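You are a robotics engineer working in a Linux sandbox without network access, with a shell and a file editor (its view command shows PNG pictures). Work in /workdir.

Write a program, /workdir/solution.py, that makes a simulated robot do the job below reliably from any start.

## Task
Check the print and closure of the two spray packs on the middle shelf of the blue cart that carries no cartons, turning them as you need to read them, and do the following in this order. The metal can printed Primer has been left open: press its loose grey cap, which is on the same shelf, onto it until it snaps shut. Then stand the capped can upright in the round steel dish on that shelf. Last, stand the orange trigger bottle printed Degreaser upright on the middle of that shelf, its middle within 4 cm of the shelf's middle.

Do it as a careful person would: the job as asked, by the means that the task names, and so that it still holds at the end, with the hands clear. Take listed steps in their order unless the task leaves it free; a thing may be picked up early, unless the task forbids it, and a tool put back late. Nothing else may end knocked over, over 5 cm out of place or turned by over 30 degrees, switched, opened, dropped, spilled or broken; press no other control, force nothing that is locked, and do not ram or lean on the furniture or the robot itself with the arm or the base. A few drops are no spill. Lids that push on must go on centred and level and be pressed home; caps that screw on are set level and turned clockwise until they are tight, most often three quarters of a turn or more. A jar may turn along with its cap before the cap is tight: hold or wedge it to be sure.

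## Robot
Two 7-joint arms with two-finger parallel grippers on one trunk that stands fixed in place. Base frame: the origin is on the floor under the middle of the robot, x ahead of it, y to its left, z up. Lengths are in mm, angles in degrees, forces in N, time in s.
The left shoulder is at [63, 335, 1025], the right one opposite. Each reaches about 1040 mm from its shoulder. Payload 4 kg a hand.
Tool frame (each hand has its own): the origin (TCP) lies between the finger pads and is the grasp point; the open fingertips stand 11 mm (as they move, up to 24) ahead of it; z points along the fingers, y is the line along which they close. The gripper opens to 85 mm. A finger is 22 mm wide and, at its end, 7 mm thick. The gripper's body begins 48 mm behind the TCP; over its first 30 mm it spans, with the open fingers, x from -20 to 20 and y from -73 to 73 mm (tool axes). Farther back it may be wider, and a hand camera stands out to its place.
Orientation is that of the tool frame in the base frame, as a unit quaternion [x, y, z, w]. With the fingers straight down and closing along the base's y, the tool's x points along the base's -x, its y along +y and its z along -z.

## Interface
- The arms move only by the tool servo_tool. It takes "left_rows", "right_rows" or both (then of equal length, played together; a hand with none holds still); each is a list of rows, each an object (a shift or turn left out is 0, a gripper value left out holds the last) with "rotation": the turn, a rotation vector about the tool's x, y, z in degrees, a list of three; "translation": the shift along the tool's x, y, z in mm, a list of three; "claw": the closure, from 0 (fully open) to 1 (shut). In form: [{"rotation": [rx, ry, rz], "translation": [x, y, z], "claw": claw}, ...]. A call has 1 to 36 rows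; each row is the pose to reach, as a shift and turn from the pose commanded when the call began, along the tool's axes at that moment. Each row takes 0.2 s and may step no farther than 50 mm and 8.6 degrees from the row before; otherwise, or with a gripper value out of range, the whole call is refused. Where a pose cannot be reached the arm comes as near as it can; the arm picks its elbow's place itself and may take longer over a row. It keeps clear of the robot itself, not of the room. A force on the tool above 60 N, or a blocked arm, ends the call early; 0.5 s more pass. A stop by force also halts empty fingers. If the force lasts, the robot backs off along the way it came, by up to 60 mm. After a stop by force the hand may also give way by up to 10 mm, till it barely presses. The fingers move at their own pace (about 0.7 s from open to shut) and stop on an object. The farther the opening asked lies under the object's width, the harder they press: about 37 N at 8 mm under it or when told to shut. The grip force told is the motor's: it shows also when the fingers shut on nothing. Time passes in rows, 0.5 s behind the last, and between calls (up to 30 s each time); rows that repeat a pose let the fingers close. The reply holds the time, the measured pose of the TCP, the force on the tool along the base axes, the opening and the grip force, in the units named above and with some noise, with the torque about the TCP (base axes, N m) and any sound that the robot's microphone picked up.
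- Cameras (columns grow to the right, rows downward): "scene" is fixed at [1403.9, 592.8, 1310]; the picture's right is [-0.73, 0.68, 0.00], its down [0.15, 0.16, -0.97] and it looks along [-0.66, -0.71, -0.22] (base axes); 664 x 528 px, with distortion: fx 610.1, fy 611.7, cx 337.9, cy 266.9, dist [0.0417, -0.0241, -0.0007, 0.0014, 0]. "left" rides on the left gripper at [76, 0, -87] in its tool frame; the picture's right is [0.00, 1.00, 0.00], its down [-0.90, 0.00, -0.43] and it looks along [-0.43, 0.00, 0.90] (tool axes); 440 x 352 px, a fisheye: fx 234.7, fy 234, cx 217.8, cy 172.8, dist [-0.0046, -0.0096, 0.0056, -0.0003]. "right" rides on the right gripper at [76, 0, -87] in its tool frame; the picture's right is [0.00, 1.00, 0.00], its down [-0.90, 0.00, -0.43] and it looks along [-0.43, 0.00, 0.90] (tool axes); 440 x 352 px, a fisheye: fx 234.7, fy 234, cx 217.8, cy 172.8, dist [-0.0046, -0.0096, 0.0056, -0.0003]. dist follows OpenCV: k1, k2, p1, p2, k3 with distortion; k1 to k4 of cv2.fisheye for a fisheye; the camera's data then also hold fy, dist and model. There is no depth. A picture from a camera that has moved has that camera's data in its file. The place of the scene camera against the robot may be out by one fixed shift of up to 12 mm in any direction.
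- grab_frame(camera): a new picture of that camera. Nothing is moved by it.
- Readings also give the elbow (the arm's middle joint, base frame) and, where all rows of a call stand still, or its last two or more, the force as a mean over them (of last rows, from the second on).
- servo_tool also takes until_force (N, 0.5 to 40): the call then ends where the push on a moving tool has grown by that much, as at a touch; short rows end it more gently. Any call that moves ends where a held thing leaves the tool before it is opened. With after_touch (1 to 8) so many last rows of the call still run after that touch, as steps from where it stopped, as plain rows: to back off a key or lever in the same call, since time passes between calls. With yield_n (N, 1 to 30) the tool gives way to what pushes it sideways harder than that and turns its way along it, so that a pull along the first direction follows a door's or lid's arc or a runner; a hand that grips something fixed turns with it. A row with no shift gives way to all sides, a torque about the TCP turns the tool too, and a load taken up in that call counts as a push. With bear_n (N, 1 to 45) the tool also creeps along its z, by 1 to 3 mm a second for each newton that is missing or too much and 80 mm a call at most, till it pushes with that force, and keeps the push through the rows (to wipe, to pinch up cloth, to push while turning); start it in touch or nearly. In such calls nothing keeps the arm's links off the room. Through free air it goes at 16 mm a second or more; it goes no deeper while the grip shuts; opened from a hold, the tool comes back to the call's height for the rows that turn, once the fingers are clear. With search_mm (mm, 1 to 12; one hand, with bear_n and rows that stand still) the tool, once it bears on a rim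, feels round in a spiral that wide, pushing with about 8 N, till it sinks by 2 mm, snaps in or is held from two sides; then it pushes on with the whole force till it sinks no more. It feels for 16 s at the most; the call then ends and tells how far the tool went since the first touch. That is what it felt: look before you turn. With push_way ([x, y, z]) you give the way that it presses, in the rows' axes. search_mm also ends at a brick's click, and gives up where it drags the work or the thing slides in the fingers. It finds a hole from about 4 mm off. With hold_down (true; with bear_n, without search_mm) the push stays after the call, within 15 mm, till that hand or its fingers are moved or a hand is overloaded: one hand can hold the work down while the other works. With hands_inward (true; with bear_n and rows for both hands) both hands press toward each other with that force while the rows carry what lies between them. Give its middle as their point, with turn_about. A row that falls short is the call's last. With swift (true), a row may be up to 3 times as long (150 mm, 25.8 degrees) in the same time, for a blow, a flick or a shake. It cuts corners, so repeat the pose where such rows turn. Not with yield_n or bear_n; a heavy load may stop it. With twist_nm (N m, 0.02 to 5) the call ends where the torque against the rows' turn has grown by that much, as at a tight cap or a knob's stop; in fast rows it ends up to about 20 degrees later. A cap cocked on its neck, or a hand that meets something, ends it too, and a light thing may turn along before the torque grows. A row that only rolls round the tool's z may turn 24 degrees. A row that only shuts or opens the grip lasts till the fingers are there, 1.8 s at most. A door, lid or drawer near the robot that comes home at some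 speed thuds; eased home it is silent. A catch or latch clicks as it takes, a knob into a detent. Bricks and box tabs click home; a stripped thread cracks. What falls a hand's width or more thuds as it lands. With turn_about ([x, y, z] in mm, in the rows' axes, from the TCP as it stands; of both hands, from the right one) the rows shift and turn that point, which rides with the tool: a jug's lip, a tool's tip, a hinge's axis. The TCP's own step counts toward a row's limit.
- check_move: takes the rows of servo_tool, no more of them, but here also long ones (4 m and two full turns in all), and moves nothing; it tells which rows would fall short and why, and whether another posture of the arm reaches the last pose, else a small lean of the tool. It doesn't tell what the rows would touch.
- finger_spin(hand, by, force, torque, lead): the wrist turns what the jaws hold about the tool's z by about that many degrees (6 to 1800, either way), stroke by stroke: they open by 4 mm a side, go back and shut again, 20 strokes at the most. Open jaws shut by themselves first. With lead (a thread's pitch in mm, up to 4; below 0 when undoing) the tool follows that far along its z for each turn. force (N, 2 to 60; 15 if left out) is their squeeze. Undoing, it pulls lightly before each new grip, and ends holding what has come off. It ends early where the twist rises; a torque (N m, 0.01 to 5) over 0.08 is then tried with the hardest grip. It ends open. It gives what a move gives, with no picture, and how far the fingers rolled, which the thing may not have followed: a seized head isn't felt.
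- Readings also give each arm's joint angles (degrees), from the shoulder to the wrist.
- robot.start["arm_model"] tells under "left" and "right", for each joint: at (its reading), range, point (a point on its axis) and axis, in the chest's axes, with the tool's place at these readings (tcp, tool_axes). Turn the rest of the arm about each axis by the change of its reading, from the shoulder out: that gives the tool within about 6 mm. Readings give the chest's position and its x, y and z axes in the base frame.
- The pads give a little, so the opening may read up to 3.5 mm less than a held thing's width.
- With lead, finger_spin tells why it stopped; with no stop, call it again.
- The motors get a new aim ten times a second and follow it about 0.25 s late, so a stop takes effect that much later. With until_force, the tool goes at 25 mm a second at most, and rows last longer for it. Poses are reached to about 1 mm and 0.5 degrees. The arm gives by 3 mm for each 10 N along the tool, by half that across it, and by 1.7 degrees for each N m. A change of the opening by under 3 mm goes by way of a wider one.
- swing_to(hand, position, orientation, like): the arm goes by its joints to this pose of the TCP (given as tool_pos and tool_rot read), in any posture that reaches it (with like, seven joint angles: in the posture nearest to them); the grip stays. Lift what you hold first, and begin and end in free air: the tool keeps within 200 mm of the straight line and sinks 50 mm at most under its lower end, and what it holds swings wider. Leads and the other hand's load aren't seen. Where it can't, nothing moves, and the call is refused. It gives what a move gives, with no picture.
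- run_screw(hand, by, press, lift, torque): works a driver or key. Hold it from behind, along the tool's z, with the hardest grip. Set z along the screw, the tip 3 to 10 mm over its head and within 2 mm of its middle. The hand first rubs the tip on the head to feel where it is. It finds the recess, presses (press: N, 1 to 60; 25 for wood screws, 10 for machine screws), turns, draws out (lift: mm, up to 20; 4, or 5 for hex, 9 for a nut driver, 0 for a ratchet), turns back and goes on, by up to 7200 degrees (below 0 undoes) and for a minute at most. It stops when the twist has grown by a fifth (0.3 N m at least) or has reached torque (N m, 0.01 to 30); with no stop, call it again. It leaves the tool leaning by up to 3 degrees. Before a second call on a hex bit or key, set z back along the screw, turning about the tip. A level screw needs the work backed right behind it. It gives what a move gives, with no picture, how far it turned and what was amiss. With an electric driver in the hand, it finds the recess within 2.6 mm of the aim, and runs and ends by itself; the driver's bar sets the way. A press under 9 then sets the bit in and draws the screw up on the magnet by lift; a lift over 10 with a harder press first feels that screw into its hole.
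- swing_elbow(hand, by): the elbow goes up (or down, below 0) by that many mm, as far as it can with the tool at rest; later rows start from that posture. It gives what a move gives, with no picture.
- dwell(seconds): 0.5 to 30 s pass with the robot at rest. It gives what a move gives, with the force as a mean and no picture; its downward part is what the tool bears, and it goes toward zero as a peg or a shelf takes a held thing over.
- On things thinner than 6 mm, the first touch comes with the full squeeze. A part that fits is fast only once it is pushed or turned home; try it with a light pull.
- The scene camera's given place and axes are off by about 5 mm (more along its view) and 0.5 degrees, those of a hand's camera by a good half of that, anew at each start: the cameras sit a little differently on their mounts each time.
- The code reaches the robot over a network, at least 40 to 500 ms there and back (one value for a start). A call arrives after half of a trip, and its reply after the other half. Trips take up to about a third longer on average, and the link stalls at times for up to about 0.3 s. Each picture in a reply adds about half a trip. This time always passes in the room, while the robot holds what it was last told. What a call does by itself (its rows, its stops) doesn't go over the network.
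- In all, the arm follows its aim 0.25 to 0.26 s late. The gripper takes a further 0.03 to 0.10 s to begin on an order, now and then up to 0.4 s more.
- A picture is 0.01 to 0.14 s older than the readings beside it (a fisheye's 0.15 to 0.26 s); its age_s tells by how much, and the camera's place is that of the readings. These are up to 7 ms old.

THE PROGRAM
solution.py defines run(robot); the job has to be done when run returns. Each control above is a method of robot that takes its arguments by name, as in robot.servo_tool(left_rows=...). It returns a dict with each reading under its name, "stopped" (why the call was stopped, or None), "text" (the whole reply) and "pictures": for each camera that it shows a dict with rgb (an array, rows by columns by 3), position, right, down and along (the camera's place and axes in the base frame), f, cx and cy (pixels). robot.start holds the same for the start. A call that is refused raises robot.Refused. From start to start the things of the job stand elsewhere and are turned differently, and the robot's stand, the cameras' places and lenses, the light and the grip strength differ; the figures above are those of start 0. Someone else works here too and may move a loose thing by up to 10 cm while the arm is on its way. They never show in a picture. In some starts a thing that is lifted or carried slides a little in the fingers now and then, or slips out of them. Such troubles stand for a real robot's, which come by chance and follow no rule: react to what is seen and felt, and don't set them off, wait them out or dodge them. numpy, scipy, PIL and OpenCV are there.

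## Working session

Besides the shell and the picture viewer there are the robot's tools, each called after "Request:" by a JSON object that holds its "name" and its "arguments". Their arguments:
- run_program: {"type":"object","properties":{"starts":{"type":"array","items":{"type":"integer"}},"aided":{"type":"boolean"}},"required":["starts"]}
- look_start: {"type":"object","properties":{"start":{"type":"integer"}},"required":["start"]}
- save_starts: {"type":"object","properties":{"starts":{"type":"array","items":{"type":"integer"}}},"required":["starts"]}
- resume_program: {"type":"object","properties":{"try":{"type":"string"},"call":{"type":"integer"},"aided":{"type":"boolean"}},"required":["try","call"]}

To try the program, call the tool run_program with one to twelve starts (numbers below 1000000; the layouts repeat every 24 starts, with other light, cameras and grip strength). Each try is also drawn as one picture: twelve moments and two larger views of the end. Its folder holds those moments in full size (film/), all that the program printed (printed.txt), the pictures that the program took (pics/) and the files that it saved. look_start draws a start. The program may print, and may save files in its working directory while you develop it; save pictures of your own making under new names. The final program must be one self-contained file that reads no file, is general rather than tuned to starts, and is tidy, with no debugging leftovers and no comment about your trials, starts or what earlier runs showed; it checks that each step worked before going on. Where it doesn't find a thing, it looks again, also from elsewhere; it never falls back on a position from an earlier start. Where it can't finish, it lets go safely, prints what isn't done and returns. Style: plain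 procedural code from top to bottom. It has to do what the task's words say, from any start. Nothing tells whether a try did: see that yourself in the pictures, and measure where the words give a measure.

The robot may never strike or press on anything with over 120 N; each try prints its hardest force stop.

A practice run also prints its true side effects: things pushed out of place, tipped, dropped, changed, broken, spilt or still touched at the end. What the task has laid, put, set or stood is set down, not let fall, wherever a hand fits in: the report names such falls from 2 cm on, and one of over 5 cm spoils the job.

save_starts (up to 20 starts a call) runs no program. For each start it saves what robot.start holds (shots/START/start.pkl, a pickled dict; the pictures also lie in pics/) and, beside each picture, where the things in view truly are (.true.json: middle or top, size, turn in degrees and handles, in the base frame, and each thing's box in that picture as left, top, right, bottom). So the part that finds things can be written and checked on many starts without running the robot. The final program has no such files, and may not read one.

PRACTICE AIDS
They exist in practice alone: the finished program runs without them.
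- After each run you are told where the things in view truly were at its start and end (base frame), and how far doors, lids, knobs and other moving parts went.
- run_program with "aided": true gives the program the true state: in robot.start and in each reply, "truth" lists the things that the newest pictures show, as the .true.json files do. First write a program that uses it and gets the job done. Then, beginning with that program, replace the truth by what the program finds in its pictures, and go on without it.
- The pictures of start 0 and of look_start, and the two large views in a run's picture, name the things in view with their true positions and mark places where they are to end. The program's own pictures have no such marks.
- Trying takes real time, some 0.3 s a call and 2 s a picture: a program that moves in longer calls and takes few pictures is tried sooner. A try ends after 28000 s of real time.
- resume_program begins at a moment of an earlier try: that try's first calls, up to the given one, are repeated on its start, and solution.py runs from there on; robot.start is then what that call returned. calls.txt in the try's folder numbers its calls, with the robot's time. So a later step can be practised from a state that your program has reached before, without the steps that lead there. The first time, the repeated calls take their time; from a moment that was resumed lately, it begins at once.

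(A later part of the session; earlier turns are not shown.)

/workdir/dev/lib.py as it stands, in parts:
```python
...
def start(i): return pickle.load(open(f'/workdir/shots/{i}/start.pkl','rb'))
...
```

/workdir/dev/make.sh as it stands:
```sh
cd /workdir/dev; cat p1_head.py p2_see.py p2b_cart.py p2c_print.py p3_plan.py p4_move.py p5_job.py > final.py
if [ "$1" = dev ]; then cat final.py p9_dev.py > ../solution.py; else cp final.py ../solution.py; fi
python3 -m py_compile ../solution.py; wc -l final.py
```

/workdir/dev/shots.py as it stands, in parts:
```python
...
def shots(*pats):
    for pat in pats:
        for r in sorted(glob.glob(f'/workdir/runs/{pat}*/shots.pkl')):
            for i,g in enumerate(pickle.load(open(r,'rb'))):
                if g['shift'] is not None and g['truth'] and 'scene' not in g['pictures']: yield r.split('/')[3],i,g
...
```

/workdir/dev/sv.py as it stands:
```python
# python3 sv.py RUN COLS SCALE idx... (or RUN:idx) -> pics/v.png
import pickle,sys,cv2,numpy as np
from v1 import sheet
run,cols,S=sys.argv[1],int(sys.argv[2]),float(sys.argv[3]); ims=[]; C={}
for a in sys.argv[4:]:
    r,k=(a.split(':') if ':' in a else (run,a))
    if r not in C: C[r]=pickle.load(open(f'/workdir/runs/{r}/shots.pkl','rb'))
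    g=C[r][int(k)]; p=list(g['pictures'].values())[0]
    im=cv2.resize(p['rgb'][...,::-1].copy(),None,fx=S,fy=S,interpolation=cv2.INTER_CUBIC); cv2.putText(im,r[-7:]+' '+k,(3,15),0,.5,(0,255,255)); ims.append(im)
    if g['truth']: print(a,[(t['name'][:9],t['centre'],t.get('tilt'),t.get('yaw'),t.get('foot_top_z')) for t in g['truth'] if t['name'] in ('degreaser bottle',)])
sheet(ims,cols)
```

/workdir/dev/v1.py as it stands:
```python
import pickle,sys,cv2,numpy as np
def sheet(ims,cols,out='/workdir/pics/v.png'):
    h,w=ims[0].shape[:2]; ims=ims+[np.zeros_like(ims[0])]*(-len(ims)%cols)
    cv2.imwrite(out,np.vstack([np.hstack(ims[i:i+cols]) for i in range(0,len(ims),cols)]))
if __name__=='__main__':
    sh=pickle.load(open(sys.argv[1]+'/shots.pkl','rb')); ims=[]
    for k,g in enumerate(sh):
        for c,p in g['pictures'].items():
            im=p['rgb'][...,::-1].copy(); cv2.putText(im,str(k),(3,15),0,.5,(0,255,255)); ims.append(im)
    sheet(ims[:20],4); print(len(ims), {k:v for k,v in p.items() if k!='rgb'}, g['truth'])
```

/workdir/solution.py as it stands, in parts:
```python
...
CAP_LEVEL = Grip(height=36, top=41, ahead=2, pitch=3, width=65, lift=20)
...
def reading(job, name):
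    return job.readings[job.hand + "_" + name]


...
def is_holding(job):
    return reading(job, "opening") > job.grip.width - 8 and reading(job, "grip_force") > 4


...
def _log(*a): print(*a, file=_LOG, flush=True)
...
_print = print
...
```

```bash
cd /workdir; mkdir -p dev/v024; cp dev/p*.py dev/v024/; grep -c -E "leant|blocked|stops so far" runs/024*/log.txt; grep -h -o "{.*}" runs/024*/log.txt | sort | uniq -c | sort -rn | head; cd dev; python3 st.py 024 | grep -v ^slide | cut -c1-170
```

```text
runs/024_start42/log.txt:0
runs/024_start53/log.txt:0
runs/024_start71/log.txt:0
runs/024_start73/log.txt:0
runs/024_start76/log.txt:0
runs/024_start78/log.txt:0
runs/024_start79/log.txt:0
runs/024_start81/log.txt:0
runs/024_start82/log.txt:0
runs/024_start83/log.txt:0
runs/024_start85/log.txt:0
runs/024_start86/log.txt:0
     12 {'heard': 'snap'}
fit bottle  survey/travel 49 score [50. 52. 59.] err lo [-2.6 -2.1  0.  -6.3] hi [7.4 3.8 0.  6. ]
fit bottle standbottle pick_up/take 14 score [35.  35.3 40.5] err lo [-2.4 -2.3  0.  -7.9] hi [3.  2.5 0.  7. ]
fit bottle standbottle take/settle 10 score [34.  36.7 45. ] err lo [-1.3 -1.9  0.  -7.6] hi [1.1 1.4 0.  3.2]
fit can  survey/travel 49 score [48. 51. 56.] err lo [-5.5 -0.9  0.   0. ] hi [3.8 4.2 0.  0. ]
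fit can standcan pick_up/take 13 score [43. 46. 53.] err lo [-4.5 -1.2  0.   0. ] hi [0.8 1.3 0.  0. ]
fit can standcan take/settle 11 score [51. 51. 54.] err lo [-1.1 -1.9  0.   0. ] hi [1.5 1.1 0.  0. ]
fit cap  survey/travel 13 score [66. 66. 68.] err lo [-2.2 -0.3  0.   0. ] hi [3.1 4.2 0.  0. ]
fit cap presscap pick_up/take 26 score [54.  59.5 65. ] err lo [-2.6 -1.5  0.   0. ] hi [1.8 2.  0.  0. ]
fit cap presscap take/settle 22 score [37.  62.  65.5] err lo [-1.5 -1.7  0.   0. ] hi [2.8 2.1 0.  0. ]
fit dish  survey/travel 49 score [41.  45.8 54. ] err lo [-2.4 -2.4  0.   0. ] hi [4.5 4.4 0.  0. ]
fit dish standcan line_up/travel 12 score [51.  55.1 59. ] err lo [-3.1 -1.   0.   0. ] hi [2.1 3.5 0.  0. ]
hold presscap <module>/cap_the_can 12 score [37.  38.1 44. ] err lo [-5.3 -0.7  6.8  0. ] hi [-0.1  0.5  8.3  0. ]
hold presscap cap_the_can/put_down 11 score [32. 39. 50.] err lo [-2.6 -0.3 -1.   0. ] hi [1.4 0.4 1.1 0. ]
hold presscap pick_up/lift 12 score [36.  38.4 45.5] err lo [-3.2 -0.4 -0.6  0. ] hi [1.7 0.5 0.9 0. ]
hold presscap put_down/carry 12 score [32. 41. 53.] err lo [-3.  -0.6 -2.   0. ] hi [4.9 0.5 1.7 0. ]
hold standbottle carry/lift 3 score [36.  36.4 38. ] err lo [ -2.9  -0.8  -0.  -11.2] hi [ 1.   0.3  1.3 -2.8]
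hold standbottle centre_bottle/put_down 12 score [35.  35.1 39. ] err lo [ -1.8  -1.1  -1.1 -16.3] hi [2.6 1.  0.9 6.1]
hold standbottle check_hold/set_opening 1 score [35. 35. 35.] err lo [ 4.8  2.5  1.3 -7. ] hi [ 4.8  2.5  1.3 -7. ]
hold standbottle pick_up/lift 13 score [32.  33.2 36. ] err lo [ -1.8  -0.7  -1.9 -15.5] hi [8.9 6.1 1.  7. ]
hold standbottle put_down/carry 53 score [30. 34. 38.] err lo [ -3.4  -1.1  -1.6 -16.7] hi [7.  2.9 1.5 8.6]
hold standcan pick_up/lift 12 score [50.  51.  52.5] err lo [-1.9 -0.3 -0.6  0. ] hi [1.4 0.5 1.1 0. ]
hold standcan put_down/carry 48 score [50. 52. 53.] err lo [-1.6 -0.7 -1.4  0. ] hi [1.7 0.4 1.3 0. ]
hold standcan stand_can_in_dish/put_down 12 score [51. 52. 53.] err lo [-1.7 -0.5 -1.4  0. ] hi [1.  0.5 0.6 0. ]
```

View /workdir/runs/024_start86/film.png

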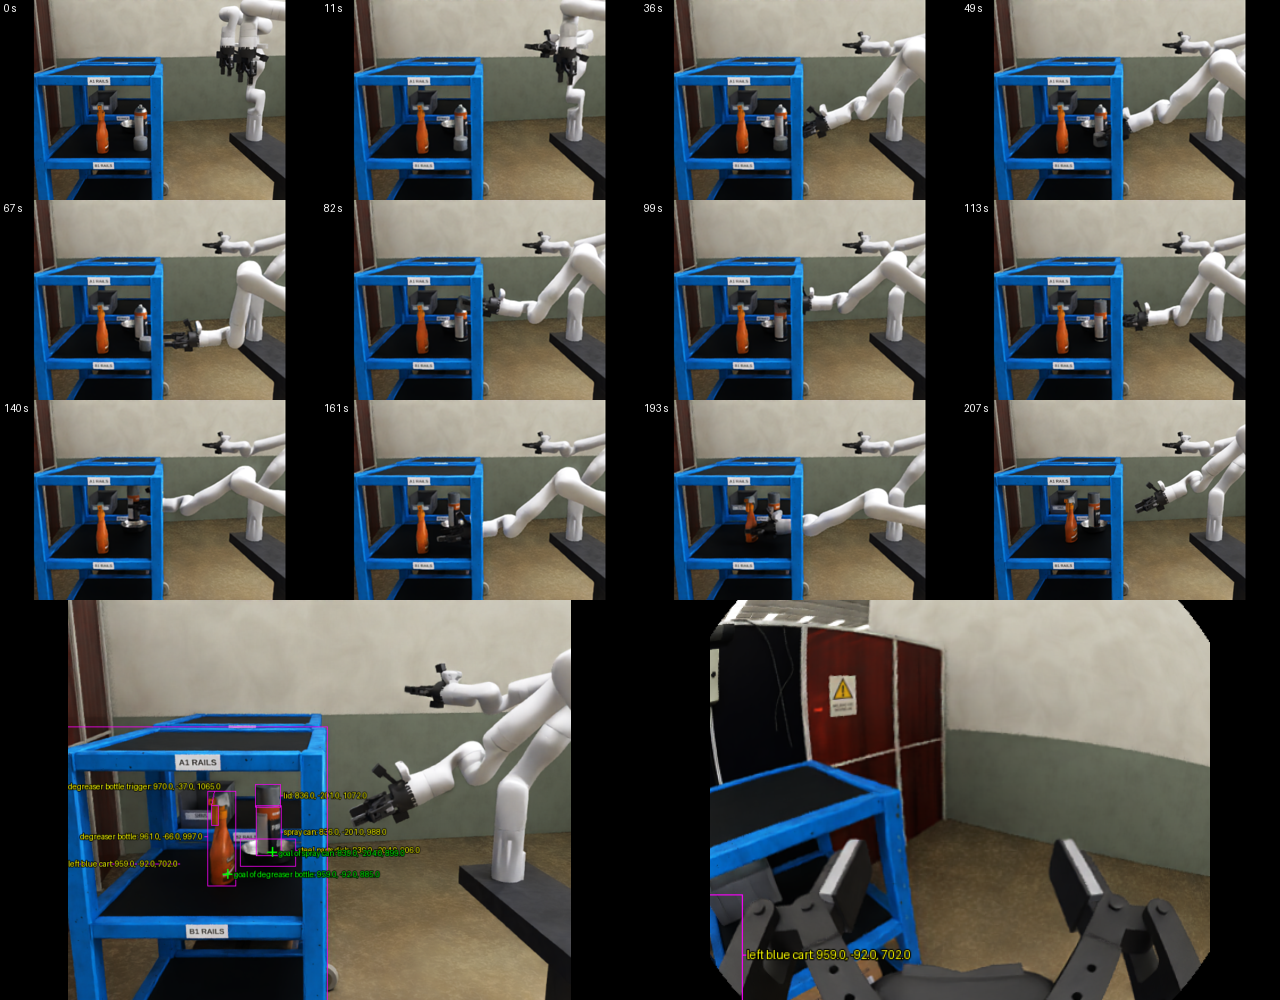

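```bash
cd /workdir/dev; cat xf.sh; cat x4.py | head -50; grep -h -B3 -A8 "check_hold/set_opening" ../runs/024*/log.txt | cut -c1-170 | head -30
```

```text
# full experiment build: real program + harness + script that defines _run(robot)
cd /workdir/dev; cat p1_head.py p2_see.py p2b_cart.py p3_plan.py p4_move.py p5_job.py xb.py p9_dev.py "$@" > ../solution.py
# bottle shuttled between its origin and the middle, with the fingers going slack at a random moment
import random
_INJ = dict(at=None, n=0)
_servo = servo
def servo(job, rows, **options):
    if job.held == 'bottle' and _INJ['at'] is not None and 'translation' in rows[0] and is_holding(job):
        _INJ['n'] += 1
        last = options.get('until_force') == 2.5
        if _INJ['n'] == _INJ['at'] or last:
            k = random.randrange(min(len(rows), 4)); _INJ['at'] = None
            rows = [dict(r, claw=1 - (reading(job, 'opening') + 2.2) / 85) if i >= k else r for i, r in enumerate(rows)]
            _log('   INJECT row', k, 'of', len(rows), 'last' if last else '')
    return _servo(job, rows, **options)
def tb(job):
    b = {t['name']: t for t in job.readings['truth']}['degreaser bottle']; yaw = b['yaw'] + 180
    return np.r_[np.array(b['centre'][:2]) - 8.3 * turn_z(yaw)[:2, 0], 885, yaw], b['tilt']
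def _run(robot):
    job = SimpleNamespace(robot=robot, readings=dict(robot.start), shifts={}, carts=[], things={}, hand=None, aim=None,
                          at_cart=False, grip=None, held=None, hold=None, origin=None, capped=False, snapped=False)
    face_the_cart(job); survey(job)
    random.seed(int(job.carts[0][0]))
    home = job.things['bottle'].copy(); out = []
    for k in range(4):
        goal = [np.r_[placed(np.array([[0, 60., SHELF_Z]]), job.carts[0])[0], job.things['bottle'][3]]] if k % 2 == 0 else [np.r_[home[:3], job.things['bottle'][3]]]
        _log('===== cycle', k)
        try:
            pick_up(job, 'bottle', COLLAR_GRIP, goal, [COLLAR_GRIP], ['bottle'])
            _INJ.update(at=random.choice([1, 2, 3, 4]), n=0)
            put_down(job, goal, [COLLAR_GRIP])
        except Trouble as t:
            _log('>>> Trouble', t); out.append(str(t)); recover(job)
        take_view(job); p, t = tb(job)
        _log('   == RESULT', p[:2] - goal[0][:2], 'tilt', t, 'dyaw', p[3] - goal[0][3]); out.append((int(apart(p, goal[0])), t))
        if t > 2: break
    _print(out)
   pic 32 call 90
      stance right bottle 286 [  0.2  -1.8 885.   93.7] yaw 0 0.8s
91 t208 r put_down/carry [  7.9 111.8 959.9  27.5   8.2] F [ 0.5 -0.2  0. ] o 77.0 0.0 q [ 31  64  -9  68 -29 -40  29] stopped in row 6 (right hand): the force on the too
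92 t209 r check_hold/set_opening [  7.7 111.5 959.9  27.7   8.2] F [ 0.  -1.4  1.9] o 76.8 27.5 q [ 31  64  -9  68 -29 -39  29]  
   pic 33 call 93
      inhand 0.35
      hold [  3.    0.  -73.6  56.3] err [ 4.8  2.5  1.3 -7. ]
94 t214 r carry/lift [  9.  112.2 971.8  27.5   8.2] F [-0.9 -0.6 -4.6] o 76.8 27.3 q [ 31  63  -9  67 -30 -38  30]  
   pic 34 call 95
      inhand 0.38
      hold [ -1.9   0.  -74.5  60.8] err [ 0.8 -0.4  1.3 -2.6]
96 t217 r put_down/carry [  8.6 111.7 970.3  27.7   8.2] F [-0.4 -0.2 -5.4] o 76.8 27.4 q [ 31  63  -9  68 -30 -38  30]  
```

```bash
cd /workdir/dev; cat > x5.py <<'EOF'
# whole job with the fingers going slack once while the cap (level grip) and once while the can is carried
import random
_INJ = {}
_servo = servo
def servo(job, rows, **options):
    if not _INJ:
        random.seed(int(job.robot.start['pictures']['scene']['rgb'].sum()))
        _INJ.update(cap=random.choice([2, 3, 3, 4, None, None]), can=random.choice([2, 3, 3, 4, 4, 5]), bottle=None)
    if job.held and (job.held != 'cap' or job.grip is CAP_LEVEL) and _INJ[job.held] and 'translation' in rows[0] and is_holding(job):
        _INJ[job.held] -= 1
        if _INJ[job.held] == 0:
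            k = random.randrange(len(rows))
            rows = [dict(r, claw=1 - (reading(job, 'opening') + 3.2) / 85) if i >= k else r for i, r in enumerate(rows)]
            _log('   INJECT row', k, 'of', len(rows)); _print('inject', job.held, sys._getframe(2).f_code.co_name, k, len(rows))
    return _servo(job, rows, **options)
_surv = survey; _N = [0]
def survey(job):
    try: _surv(job)
    except Trouble:
        _N[0] += 1
        if _N[0] > 1: raise RuntimeError('lost')
        raise
EOF
sh make.sh dev; cat x5.py >> ../solution.py; python3 -m py_compile ../solution.py && echo ok
```

```text
1099 final.py
ok
```

Request:
{"name": "run_program", "arguments": {"starts": [72,74,77,84,87,88,89,90,91,92,93,94], "aided": true}}

```text
start 72: the program ran to its end; ended at 255 s after 134 calls; force stops 0; side effects: none; picture: runs/025_start72/film.png
truly, at the start (base frame, mm): spray can middle [736.0, -17.0, 974.0], turned -90.0 degrees; dish top [764.0, -154.0, 899.0], turned -90.0 degrees; degreaser bottle middle [919.0, 108.0, 997.0], turned -90.0 degrees; left blue cart middle shelf top [884.0, -42.0, 885.0], turned -100.0 degrees
truly, at the end (base frame, mm): spray can middle [764.0, -155.0, 988.0], turned -97.0 degrees; dish top [764.0, -154.0, 899.0], turned -90.0 degrees; degreaser bottle middle [893.0, -24.0, 997.0], turned -109.0 degrees; left blue cart middle shelf top [884.0, -42.0, 885.0], turned -100.0 degrees; lid middle [764.0, -155.0, 1072.0], turned -98.0 degrees; steel parts dish middle [764.0, -154.0, 906.0], turned -90.0 degrees; degreaser bottle trigger middle [903.0, 5.0, 1065.0], turned to -0.0 degrees (shut 0.0, open 20.0); left blue cart middle [884.0, -42.0, 702.0], turned -100.0 degrees
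truly, parts that move: degreaser bottle trigger turns from 0 (shut) to 20 (open) degrees: -0 at the start, -0 to -0 on the way, -0 at the end
Next: press the cap onto the can
The can is printed PRIMER.
Trouble: the cap has slipped out
Next: press the cap onto the can
Next: stand the can in the dish
inject can carry 4 6
Next: stand the bottle on the middle of the shelf
The bottle is printed DEGREASER.
Done: the can is capped and stands in the dish, the bottle stands on the middle of the shelf.

start 74: the program ran to its end; ended at 236 s after 119 calls; force stops 0; side effects: none; picture: runs/025_start74/film.png
truly, at the start (base frame, mm): spray can middle [787.0, -89.0, 974.0], turned -90.0 degrees; dish top [815.0, -226.0, 899.0], turned -90.0 degrees; degreaser bottle middle [970.0, 36.0, 997.0], turned -90.0 degrees; left blue cart middle shelf top [935.0, -114.0, 885.0], turned -100.0 degrees
truly, at the end (base frame, mm): spray can middle [808.0, -218.0, 988.0], turned -97.0 degrees; dish top [822.0, -225.0, 899.0], turned -81.0 degrees; degreaser bottle middle [930.0, -95.0, 997.0], turned -120.0 degrees; left blue cart middle shelf top [935.0, -114.0, 885.0], turned -100.0 degrees; lid middle [808.0, -218.0, 1072.0], turned -98.0 degrees; steel parts dish middle [822.0, -225.0, 906.0], turned -81.0 degrees; degreaser bottle trigger middle [945.0, -68.0, 1065.0], turned to -0.0 degrees (shut 0.0, open 20.0); left blue cart middle [935.0, -114.0, 702.0], turned -100.0 degrees
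truly, parts that move: degreaser bottle trigger turns from 0 (shut) to 20 (open) degrees: -0 at the start, -0 to -0 on the way, -0 at the end
Next: press the cap onto the can
The can is printed PRIMER.
inject cap cap_the_can 26 27
Trouble: the cap did not snap
Next: press the cap onto the can
Next: stand the can in the dish
inject can carry 2 6
Next: stand the bottle on the middle of the shelf
The print on the bottle could not be read; it was told by its shape and colour.
Done: the can is capped and stands in the dish, the bottle stands on the middle of the shelf.

start 77: the program ran to its end; ended at 192 s after 106 calls; force stops 0; side effects: none; picture: runs/025_start77/film.png
truly, at the start (base frame, mm): spray can middle [822.0, -17.0, 974.0], turned -90.0 degrees; dish top [850.0, -154.0, 899.0], turned -90.0 degrees; degreaser bottle middle [1005.0, 108.0, 997.0], turned -90.0 degrees; left blue cart middle shelf top [970.0, -42.0, 885.0], turned -100.0 degrees
truly, at the end (base frame, mm): spray can middle [853.0, -153.0, 988.0], turned -110.0 degrees; dish top [851.0, -154.0, 899.0], turned -89.0 degrees; degreaser bottle middle [976.0, -22.0, 997.0], turned -108.0 degrees; left blue cart middle shelf top [970.0, -42.0, 885.0], turned -100.0 degrees; lid middle [853.0, -153.0, 1072.0], turned -109.0 degrees; steel parts dish middle [851.0, -154.0, 906.0], turned -89.0 degrees; degreaser bottle trigger middle [985.0, 7.0, 1065.0], turned to -0.0 degrees (shut 0.0, open 20.0); left blue cart middle [970.0, -42.0, 702.0], turned -100.0 degrees
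truly, parts that move: degreaser bottle trigger turns from 0 (shut) to 20 (open) degrees: -0 at the start, -0 to -0 on the way, -0 at the end
Next: press the cap onto the can
The can is printed PRIMER.
Next: stand the can in the dish
inject can carry 2 6
Next: stand the bottle on the middle of the shelf
The bottle is printed DEGREASER.
Done: the can is capped and stands in the dish, the bottle stands on the middle of the shelf.

start 84: the program ran to its end; ended at 110 s after 57 calls; force stops 0; side effects: none; picture: runs/025_start84/film.png
truly, at the start (base frame, mm): spray can middle [787.0, -160.0, 974.0], turned -90.0 degrees; dish top [815.0, -297.0, 899.0], turned -90.0 degrees; degreaser bottle middle [970.0, -35.0, 997.0], turned -90.0 degrees; left blue cart middle shelf top [935.0, -185.0, 885.0], turned -100.0 degrees
truly, at the end (base frame, mm): spray can middle [787.0, -160.0, 974.0], turned -90.0 degrees; dish top [815.0, -297.0, 899.0], turned -90.0 degrees; degreaser bottle middle [970.0, -35.0, 997.0], turned -90.0 degrees; left blue cart middle shelf top [935.0, -185.0, 885.0], turned -100.0 degrees; steel parts dish middle [815.0, -297.0, 906.0], turned -90.0 degrees; lid middle [908.0, 4.0, 918.0], turned -155.0 degrees
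truly, parts that move: degreaser bottle trigger turns from 0 (shut) to 20 (open) degrees: -0 at the start, -0 to -0 on the way, -0 at the end
Next: press the cap onto the can
The can is printed PRIMER.
inject cap cap_the_can 15 26
Trouble: the cap did not snap
Trouble: not found standing on the shelf: cap
File "solution.py", line 781, in survey
    raise Trouble("not found standing on the shelf: " + ", ".join(missing))
<run_path>.Trouble: not found standing on the shelf: cap

During handling of the above exception, another exception occurred:

Traceback (most recent call last):
  File "solution.py", line 1165, in run
    try: _run(_Robot(robot))
         ~~~~^^^^^^^^^^^^^^^
  File "solution.py", line 1085, in run
    survey(job)
    ~~~~~~^^^^^
  File "solution.py", line 1188, in survey
    if _N[0] > 1: raise RuntimeError('lost')
                  ^^^^^^^^^^^^^^^^^^^^^^^^^^
RuntimeError: lost

start 87: the program ran to its end; ended at 1159 s after 561 calls; force stops 0; side effects: none; picture: runs/025_start87/film.png
truly, at the start (base frame, mm): spray can middle [787.0, 109.0, 974.0], turned -90.0 degrees; dish top [815.0, -28.0, 899.0], turned -90.0 degrees; degreaser bottle middle [970.0, 234.0, 997.0], turned -90.0 degrees; left blue cart middle shelf top [935.0, 84.0, 885.0], turned -100.0 degrees
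truly, at the end (base frame, mm): spray can middle [787.0, 109.0, 974.0], turned -90.0 degrees; degreaser bottle middle [970.0, 234.0, 997.0], turned -90.0 degrees; left blue cart middle shelf top [935.0, 84.0, 885.0], turned -100.0 degrees; lid middle [747.0, 230.0, 917.0], turned 21.0 degrees; steel parts dish middle [815.0, -28.0, 906.0], turned -90.0 degrees; degreaser bottle trigger middle [970.0, 265.0, 1065.0], turned to -0.0 degrees (shut 0.0, open 20.0); left blue cart middle [935.0, 84.0, 702.0], turned -100.0 degrees
truly, parts that move: degreaser bottle trigger turns from 0 (shut) to 20 (open) degrees: -0 at the start, -0 to -0 on the way, -0 at the end
Next: press the cap onto the can
The can is printed PRIMER.
inject cap cap_the_can 11 26
Trouble: the cap did not snap
Next: press the cap onto the can
Trouble: the cap met something on its way onto the can
Next: press the cap onto the can
Trouble: the cap met something on its way onto the can
Next: press the cap onto the can
Trouble: the cap met something on its way onto the can
Next: press the cap onto the can
Trouble: the cap met something on its way onto the can
Next: press the cap onto the can
Trouble: the cap met something on its way onto the can
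Next: press the cap onto the can
Trouble: the cap met something on its way onto the can
Next: press the cap onto the can
Trouble: the cap met something on its way onto the can
Next: press the cap onto the can
Trouble: the cap met something on its way onto the can
Next: press the cap onto the can
Trouble: there is no room to bring the cap over the can
Next: press the cap onto the can
Trouble: the cap met something on its way onto the can
Next: press the cap onto the can
Trouble: there is no room to bring the cap over the can
Next: press the cap onto the can
Trouble: the cap met something on its way onto the can
Next: press the cap onto the can
Trouble: the cap met something on its way onto the can
Next: press the cap onto the can
Trouble: the cap does not sit right in the fingers
Next: press the cap onto the can
Trouble: the cap met something on its way onto the can
Next: press the cap onto the can
Trouble: the cap is not where it was
Next: press the cap onto the can
Trouble: the cap met something on its way onto the can
Next: press the cap onto the can
Trouble: the cap met something on its way onto the can
Next: press the cap onto the can
Trouble: the cap met something on its way onto the can
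Not done: press the cap onto the can; stand the can in the dish; stand the bottle on the middle of the shelf

start 88: the program ran to its end; ended at 238 s after 121 calls; force stops 0; side effects: none; picture: runs/025_start88/film.png
truly, at the start (base frame, mm): spray can middle [777.0, 33.0, 974.0], turned -90.0 degrees; dish top [805.0, -104.0, 899.0], turned -90.0 degrees; degreaser bottle middle [960.0, 158.0, 997.0], turned -90.0 degrees; left blue cart middle shelf top [925.0, 8.0, 885.0], turned -100.0 degrees
truly, at the end (base frame, mm): spray can middle [804.0, -102.0, 988.0], turned -96.0 degrees; dish top [807.0, -103.0, 899.0], turned -88.0 degrees; degreaser bottle middle [931.0, 33.0, 997.0], turned -108.0 degrees; left blue cart middle shelf top [925.0, 8.0, 885.0], turned -100.0 degrees; lid middle [804.0, -102.0, 1072.0], turned -100.0 degrees; steel parts dish middle [807.0, -103.0, 906.0], turned -88.0 degrees; degreaser bottle trigger middle [941.0, 62.0, 1065.0], turned to -0.0 degrees (shut 0.0, open 20.0); left blue cart middle [925.0, 8.0, 702.0], turned -100.0 degrees
truly, parts that move: degreaser bottle trigger turns from 0 (shut) to 20 (open) degrees: -0 at the start, -0 to -0 on the way, -0 at the end
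Next: press the cap onto the can
The can is printed PRIMER.
inject cap move 3 12
Trouble: the cap has slipped out
Next: press the cap onto the can
Next: stand the can in the dish
inject can carry 2 6
Next: stand the bottle on the middle of the shelf
The bottle is printed DEGREASER.
Done: the can is capped and stands in the dish, the bottle stands on the middle of the shelf.

start 89: the program ran to its end; ended at 211 s after 108 calls; force stops 0; side effects: spray can was let fall 4 cm into its place; picture: runs/025_start89/film.png
truly, at the start (base frame, mm): spray can middle [787.0, 133.0, 974.0], turned -90.0 degrees; dish top [815.0, -4.0, 899.0], turned -90.0 degrees; degreaser bottle middle [970.0, 258.0, 997.0], turned -90.0 degrees; left blue cart middle shelf top [935.0, 108.0, 885.0], turned -100.0 degrees
truly, at the end (base frame, mm): spray can middle [814.0, -3.0, 988.0], turned -89.0 degrees; dish top [815.0, -4.0, 899.0], turned -90.0 degrees; degreaser bottle middle [945.0, 121.0, 997.0], turned -139.0 degrees; left blue cart middle shelf top [935.0, 108.0, 885.0], turned -100.0 degrees; lid middle [814.0, -3.0, 1072.0], turned -89.0 degrees; steel parts dish middle [815.0, -4.0, 906.0], turned -90.0 degrees; degreaser bottle trigger middle [968.0, 141.0, 1065.0], turned to -0.0 degrees (shut 0.0, open 20.0); left blue cart middle [935.0, 108.0, 702.0], turned -100.0 degrees
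truly, parts that move: degreaser bottle trigger turns from 0 (shut) to 20 (open) degrees: -0 at the start, -0 to -0 on the way, -0 at the end
Next: press the cap onto the can
The can is printed PRIMER.
Next: stand the can in the dish
inject can carry 5 6
Next: stand the bottle on the middle of the shelf
The bottle is printed DEGREASER.
Done: the can is capped and stands in the dish, the bottle stands on the middle of the shelf.

start 90: the program ran to its end; ended at 238 s after 128 calls; force stops 0; side effects: none; picture: runs/025_start90/film.png
truly, at the start (base frame, mm): spray can middle [636.0, 83.0, 974.0], turned -90.0 degrees; dish top [664.0, -54.0, 899.0], turned -90.0 degrees; degreaser bottle middle [819.0, 208.0, 997.0], turned -90.0 degrees; left blue cart middle shelf top [784.0, 58.0, 885.0], turned -100.0 degrees; lid middle [649.0, 200.0, 911.0], turned -90.0 degrees; steel parts dish middle [664.0, -54.0, 906.0], turned -90.0 degrees
truly, at the end (base frame, mm): spray can middle [656.0, -51.0, 988.0], turned -91.0 degrees; dish top [665.0, -54.0, 899.0], turned -89.0 degrees; degreaser bottle middle [786.0, 63.0, 997.0], turned -128.0 degrees; left blue cart middle shelf top [784.0, 58.0, 885.0], turned -100.0 degrees; lid middle [656.0, -51.0, 1072.0], turned -95.0 degrees; steel parts dish middle [665.0, -54.0, 906.0], turned -89.0 degrees; degreaser bottle trigger middle [805.0, 88.0, 1065.0], turned to -0.0 degrees (shut 0.0, open 20.0); left blue cart middle [784.0, 58.0, 702.0], turned -100.0 degrees
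truly, parts that move: degreaser bottle trigger turns from 0 (shut) to 20 (open) degrees: -0 at the start, -0 to -0 on the way, -0 at the end
Next: press the cap onto the can
The can is printed PRIMER.
inject cap move 2 12
Trouble: the cap has slipped out
Next: press the cap onto the can
Next: stand the can in the dish
inject can carry 5 6
Next: stand the bottle on the middle of the shelf
The bottle is printed DEGREASER.
Done: the can is capped and stands in the dish, the bottle stands on the middle of the shelf.

start 91: the program ran to its end; ended at 275 s after 150 calls; force stops 0; side effects: none; picture: runs/025_start91/film.png
truly, at the start (base frame, mm): spray can middle [787.0, -99.0, 974.0], turned -90.0 degrees; dish top [815.0, -236.0, 899.0], turned -90.0 degrees; degreaser bottle middle [970.0, 26.0, 997.0], turned -90.0 degrees; left blue cart middle shelf top [935.0, -124.0, 885.0], turned -100.0 degrees
truly, at the end (base frame, mm): spray can middle [815.0, -233.0, 988.0], turned -95.0 degrees; dish top [815.0, -236.0, 899.0], turned -90.0 degrees; degreaser bottle middle [942.0, -102.0, 997.0], turned -121.0 degrees; left blue cart middle shelf top [935.0, -124.0, 885.0], turned -100.0 degrees; lid middle [815.0, -233.0, 1072.0], turned -102.0 degrees; steel parts dish middle [815.0, -236.0, 906.0], turned -90.0 degrees; degreaser bottle trigger middle [958.0, -75.0, 1065.0], turned to -0.0 degrees (shut 0.0, open 20.0); left blue cart middle [935.0, -124.0, 702.0], turned -100.0 degrees
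truly, parts that move: degreaser bottle trigger turns from 0 (shut) to 20 (open) degrees: -0 at the start, -0 to -0 on the way, -0 at the end
Next: press the cap onto the can
The can is printed PRIMER.
inject cap move 7 12
Trouble: the cap has slipped out
Next: press the cap onto the can
Next: stand the can in the dish
inject can carry 1 6
Next: stand the bottle on the middle of the shelf
The bottle is printed DEGREASER.
Done: the can is capped and stands in the dish, the bottle stands on the middle of the shelf.

start 92: the program ran to its end; ended at 317 s after 139 calls; force stops 1, the hardest at 70 N; side effects: none; picture: runs/025_start92/film.png
truly, at the start (base frame, mm): spray can middle [710.0, -17.0, 974.0], turned -90.0 degrees; dish top [738.0, -154.0, 899.0], turned -90.0 degrees; degreaser bottle middle [893.0, 108.0, 997.0], turned -90.0 degrees; left blue cart middle shelf top [858.0, -42.0, 885.0], turned -100.0 degrees
truly, at the end (base frame, mm): spray can middle [746.0, -155.0, 988.0], turned -103.0 degrees; dish top [738.0, -154.0, 899.0], turned -90.0 degrees; degreaser bottle middle [864.0, -34.0, 997.0], turned -126.0 degrees; left blue cart middle shelf top [858.0, -42.0, 885.0], turned -100.0 degrees; lid middle [746.0, -155.0, 1072.0], turned -102.0 degrees; steel parts dish middle [738.0, -154.0, 906.0], turned -90.0 degrees; degreaser bottle trigger middle [882.0, -9.0, 1065.0], turned to -0.0 degrees (shut 0.0, open 20.0); left blue cart middle [858.0, -42.0, 702.0], turned -100.0 degrees
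truly, parts that move: degreaser bottle trigger turns from 0 (shut) to 20 (open) degrees: -0 at the start, -0 to -0 on the way, -0 at the end
Trouble: a swing ended early: stopped (right hand): the force on the tool passed its limit at 70 N (the readings are from after the stop); the commanded pose is now the measured one
Next: press the cap onto the can
The can is printed PRIMER.
inject cap move 0 12
Trouble: the cap has slipped out
Next: press the cap onto the can
Next: stand the can in the dish
inject can carry 2 6
Next: stand the bottle on the middle of the shelf
The bottle is printed DEGREASER.
Done: the can is capped and stands in the dish, the bottle stands on the middle of the shelf.

start 93: the program ran to its end; ended at 350 s after 178 calls; force stops 0; side effects: none; picture: runs/025_start93/film.png
truly, at the start (base frame, mm): spray can middle [787.0, 126.0, 974.0], turned -90.0 degrees; dish top [815.0, -11.0, 899.0], turned -90.0 degrees; degreaser bottle middle [970.0, 251.0, 997.0], turned -90.0 degrees; left blue cart middle shelf top [935.0, 101.0, 885.0], turned -100.0 degrees
truly, at the end (base frame, mm): spray can middle [816.0, -10.0, 988.0], turned -110.0 degrees; dish top [816.0, -10.0, 899.0], turned -88.0 degrees; degreaser bottle middle [941.0, 122.0, 997.0], turned -127.0 degrees; left blue cart middle shelf top [935.0, 101.0, 885.0], turned -100.0 degrees; lid middle [816.0, -10.0, 1072.0], turned -134.0 degrees; steel parts dish middle [816.0, -10.0, 906.0], turned -88.0 degrees; degreaser bottle trigger middle [959.0, 146.0, 1065.0], turned to -0.0 degrees (shut 0.0, open 20.0); left blue cart middle [935.0, 101.0, 702.0], turned -100.0 degrees
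truly, parts that move: degreaser bottle trigger turns from 0 (shut) to 20 (open) degrees: -0 at the start, -0 to -0 on the way, -0 at the end
Next: press the cap onto the can
Trouble: the cap does not sit right in the fingers
Next: press the cap onto the can
The can is printed PRIMER.
inject cap move 10 12
Trouble: the cap has slipped out
Next: press the cap onto the can
Trouble: the cap is not where it was
Next: press the cap onto the can
Trouble: the cap is not where it was
Next: press the cap onto the can
Next: stand the can in the dish
inject can carry 3 6
Next: stand the can in the dish
Next: stand the bottle on the middle of the shelf
The bottle is printed DEGREASER.
Done: the can is capped and stands in the dish, the bottle stands on the middle of the shelf.

start 94: the program ran to its end; ended at 292 s after 146 calls; force stops 0; side effects: none; picture: runs/025_start94/film.png
truly, at the start (base frame, mm): spray can middle [787.0, -96.0, 974.0], turned -90.0 degrees; dish top [815.0, -233.0, 899.0], turned -90.0 degrees; degreaser bottle middle [970.0, 29.0, 997.0], turned -90.0 degrees
truly, at the end (base frame, mm): spray can middle [813.0, -225.0, 988.0], turned -97.0 degrees; dish top [815.0, -233.0, 899.0], turned -90.0 degrees; degreaser bottle middle [935.0, -98.0, 997.0], turned -114.0 degrees; left blue cart middle shelf top [935.0, -121.0, 885.0], turned -100.0 degrees; lid middle [813.0, -225.0, 1072.0], turned -113.0 degrees; degreaser bottle trigger middle [948.0, -70.0, 1065.0], turned to -0.0 degrees (shut 0.0, open 20.0); steel parts dish middle [815.0, -233.0, 906.0], turned -90.0 degrees
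truly, parts that move: degreaser bottle trigger turns from 0 (shut) to 20 (open) degrees: -0 at the start, -0 to -0 on the way, -0 at the end
Next: press the cap onto the can
Trouble: the cap does not sit right in the fingers
Next: press the cap onto the can
The can is printed PRIMER.
inject cap cap_the_can 4 8
Trouble: the cap did not snap
Next: press the cap onto the can
Next: stand the can in the dish
inject can carry 3 6
Next: stand the bottle on the middle of the shelf
The bottle is printed DEGREASER.
Trouble: the bottle is not where it was
Next: stand the bottle on the middle of the shelf
Done: the can is capped and stands in the dish, the bottle stands on the middle of the shelf.
```

```bash
cd /workdir; head -32 runs/025_start92/log.txt | cut -c1-230; head -12 runs/025_start92/calls.txt | cut -c1-250; ls runs/025_start92/film
```

```text
      TRUE can [710. -17. 885.] yaw 0.0 tilt 0.0
      TRUE bottle [893.   99.7 885. ] yaw 90.0 tilt 0.0
   pic 0 call 1
   pic 1 call 2
   pic 2 call 3
4 t11 l use_hand/swing [-589.5  -83.2 1339.7  -50.5   -4.8] F [-0.2 -0.3  0.7] o 85.1 0.0 q [ -85   32 -159  133  -37  -26   47]  
5 t22 l use_hand/swing [-711.1  617.9 1340.1   70.1   -5.2] F [-0.6 -0.2 -0.2] o 85.1 0.0 q [-27 -31  16 134 -42 -29  48]  
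6 t29 r use_hand/swing [-350.1 -567.2 1340.   -19.9   -5. ] F [-0.7 -0.7 -0.3] o 85.2 0.1 q [  2 -31  16 134 -41 -28  48]  
7 t36 r use_hand/swing [ -74.1 -550.8 1267.4   26.8   11.1] F [-0.6 -0.7  2.7] o 85.2 0.0 q [-48  24  -6  82  96 -57 -50] stopped (right hand): the force on the tool passed its limit at 70 N (the readings are from after the stop);
>>> Trouble: a swing ended early: stopped (right hand): the force on the tool passed its limit at 70 N (the readings are from after the stop); the commanded pose is now the measured one
   pic 3 call 8
   pic 4 call 9
   pic 5 call 10
11 t45 l face_the_cart/swing [ 469.6  335.2 1340.1    0.4   35. ] F [ 0.  -0.4 -0.3] o 85.1 0.1 q [  39  -23   19   92 -154  -57  158]  {'stops so far': '1, the hardest at 70 N'}
   pic 6 call 12
13 t60 r face_the_cart/swing [ 469.7 -335.3 1340.     0.    34.9] F [-0.9  0.7  0. ] o 81.3 0.0 q [  38  -23   19   92 -154  -57  159]  {'stops so far': '1, the hardest at 70 N'}
   pic 7 call 14
15 t70 r use_hand/swing [-450.3 -132.2 1340.1   45.9   -4.9] F [ 0.1  0.1 -0.8] o 81.3 0.0 q [ 63 -31  12 134 -38 -26  44]  {'stops so far': '1, the hardest at 70 N'}
16 t75 r use_hand/swing [-471.5 -741.5 1340.5  -49.8   -4.9] F [-0.3  0.1 -0.3] o 81.3 0.0 q [-28 -31  16 134 -41 -28  48]  {'stops so far': '1, the hardest at 70 N'}
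17 t82 l use_hand/swing [-476.1   66.8 1340.   -23.8   -4.9] F [-0.6  0.1  0.7] o 85.1 0.1 q [ 62 -31  13 134 -39 -26  44]  {'stops so far': '1, the hardest at 70 N'}
18 t85 l use_hand/swing [-323.7    0.7 1044.7    0.5   25.1] F [ 0.7 -0.4 -0.2] o 85.1 0.1 q [ 21  26 -42 121 -68 -58  48]  {'stops so far': '1, the hardest at 70 N'}
      TRUE cap [-157.6  116.4  885. ] yaw 0.0 tilt 0.0
      TRUE dish [ -98.7 -131.1  885. ] yaw 0.0 tilt 0.0
19 t86 l survey/travel [-322.7    0.1 1044.8    0.4   25.1] F [ 0.3  0.6 -0.2] o 85.1 0.1 q [ 21  26 -42 121 -68 -58  48]  {'stops so far': '1, the hardest at 70 N'}
   pic 8 call 20
      cart [858.1 -44.4   0.   -9.5] 0.62
      fit can [-146.9   -1.1  885.     0. ] 0.57 err [3.2 0.  0.  0. ]
      ^search 0.6s
      fit bottle [ 16.  145.4 885.   87.3] 0.58 err [ 6.1 -0.2  0.  -2.7]
      ^search 2.0s
      fit dish [ -96.4 -131.3  885.     0. ] 0.60 err [ 2.3 -0.2  0.   0. ]
      ^search 0.2s
1 0.1 s grab_frame
2 0.5 s grab_frame
3 1.2 s grab_frame
4 11.4 s swing_to
5 22.0 s swing_to
6 29.3 s swing_to
7 36.3 s swing_to
8 36.5 s grab_frame
9 36.8 s grab_frame
10 37.2 s grab_frame
11 45.1 s swing_to
12 45.3 s grab_frame
00_0s.png
01_22s.png
02_37s.png
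03_70s.png
04_100s.png
05_122s.png
06_136s.png
07_161s.png
08_195s.png
09_231s.png
10_272s.png
11_317s.png
```

View /workdir/runs/025_start92/film.png

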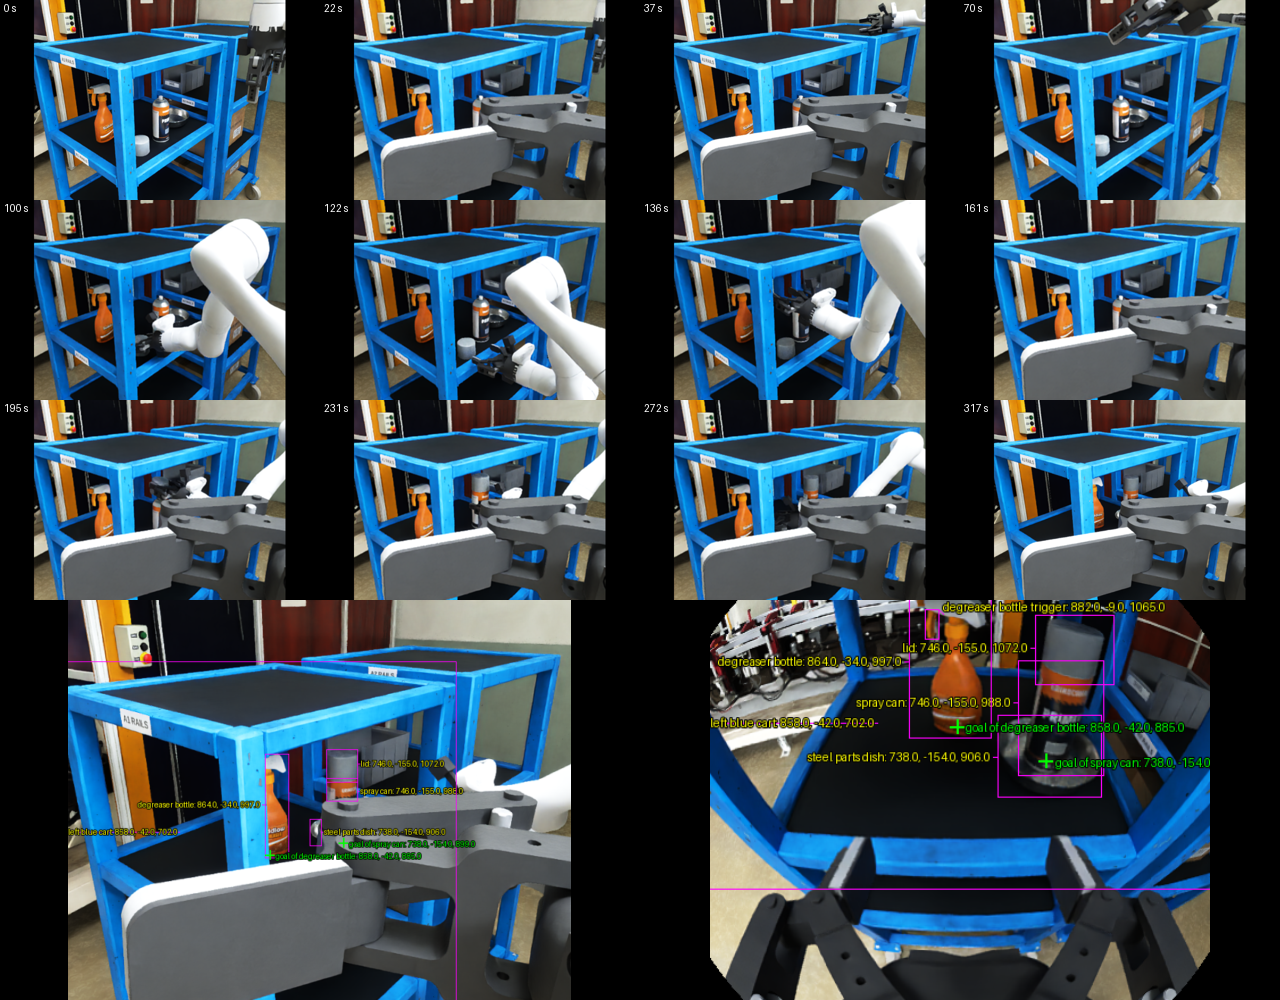

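Request:
{"name": "save_starts", "arguments": {"starts": [92,200,201,202,203,204,205,206,207,208,209,210,211,212,213,214,215,216,217,218]}}

```text
shots/92: start.pkl, pics/000_scene.true.json, pics/000_right.true.json, pics/000_left.true.json
shots/200: start.pkl, pics/000_scene.true.json, pics/000_right.true.json, pics/000_left.true.json
shots/201: start.pkl, pics/000_scene.true.json, pics/000_right.true.json, pics/000_left.true.json
shots/202: start.pkl, pics/000_scene.true.json, pics/000_right.true.json, pics/000_left.true.json
shots/203: start.pkl, pics/000_scene.true.json, pics/000_right.true.json, pics/000_left.true.json
shots/204: start.pkl, pics/000_scene.true.json, pics/000_right.true.json, pics/000_left.true.json
shots/205: start.pkl, pics/000_scene.true.json, pics/000_right.true.json, pics/000_left.true.json
shots/206: start.pkl, pics/000_scene.true.json, pics/000_right.true.json, pics/000_left.true.json
shots/207: start.pkl, pics/000_scene.true.json, pics/000_right.true.json, pics/000_left.true.json
shots/208: start.pkl, pics/000_scene.true.json, pics/000_right.true.json, pics/000_left.true.json
shots/209: start.pkl, pics/000_scene.true.json, pics/000_right.true.json, pics/000_left.true.json
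shots/210: start.pkl, pics/000_scene.true.json, pics/000_right.true.json, pics/000_left.true.json
shots/211: start.pkl, pics/000_scene.true.json, pics/000_right.true.json, pics/000_left.true.json
shots/212: start.pkl, pics/000_scene.true.json, pics/000_right.true.json, pics/000_left.true.json
shots/213: start.pkl, pics/000_scene.true.json, pics/000_right.true.json, pics/000_left.true.json
shots/214: start.pkl, pics/000_scene.true.json, pics/000_right.true.json, pics/000_left.true.json
shots/215: start.pkl, pics/000_scene.true.json, pics/000_right.true.json, pics/000_left.true.json
shots/216: start.pkl, pics/000_scene.true.json, pics/000_right.true.json, pics/000_left.true.json
shots/217: start.pkl, pics/000_scene.true.json, pics/000_right.true.json, pics/000_left.true.json
shots/218: start.pkl, pics/000_scene.true.json, pics/000_right.true.json, pics/000_left.true.json
```

```bash
cd /workdir/dev; python3 sv.py 025_start92 3 1 0 1 2 >/dev/null 2>&1 || python3 - <<'EOF'
import pickle,cv2,numpy as np
S=pickle.load(open('/workdir/runs/025_start92/shots.pkl','rb'))
ims=[cv2.resize(list(g['pictures'].values())[0]['rgb'][...,::-1],(600,480)) for g in S[:3]]
cv2.imwrite('/workdir/pics/v.png',np.hstack(ims))
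EOF
ls ../shots | wc -l; ls ../shots | tr '\n' ' '
```

```text
44
0 1 10 11 12 13 14 15 16 17 18 19 2 20 200 201 202 203 204 205 206 207 208 209 21 210 211 212 213 214 215 216 217 218 22 23 3 4 5 6 7 8 9 92 
```

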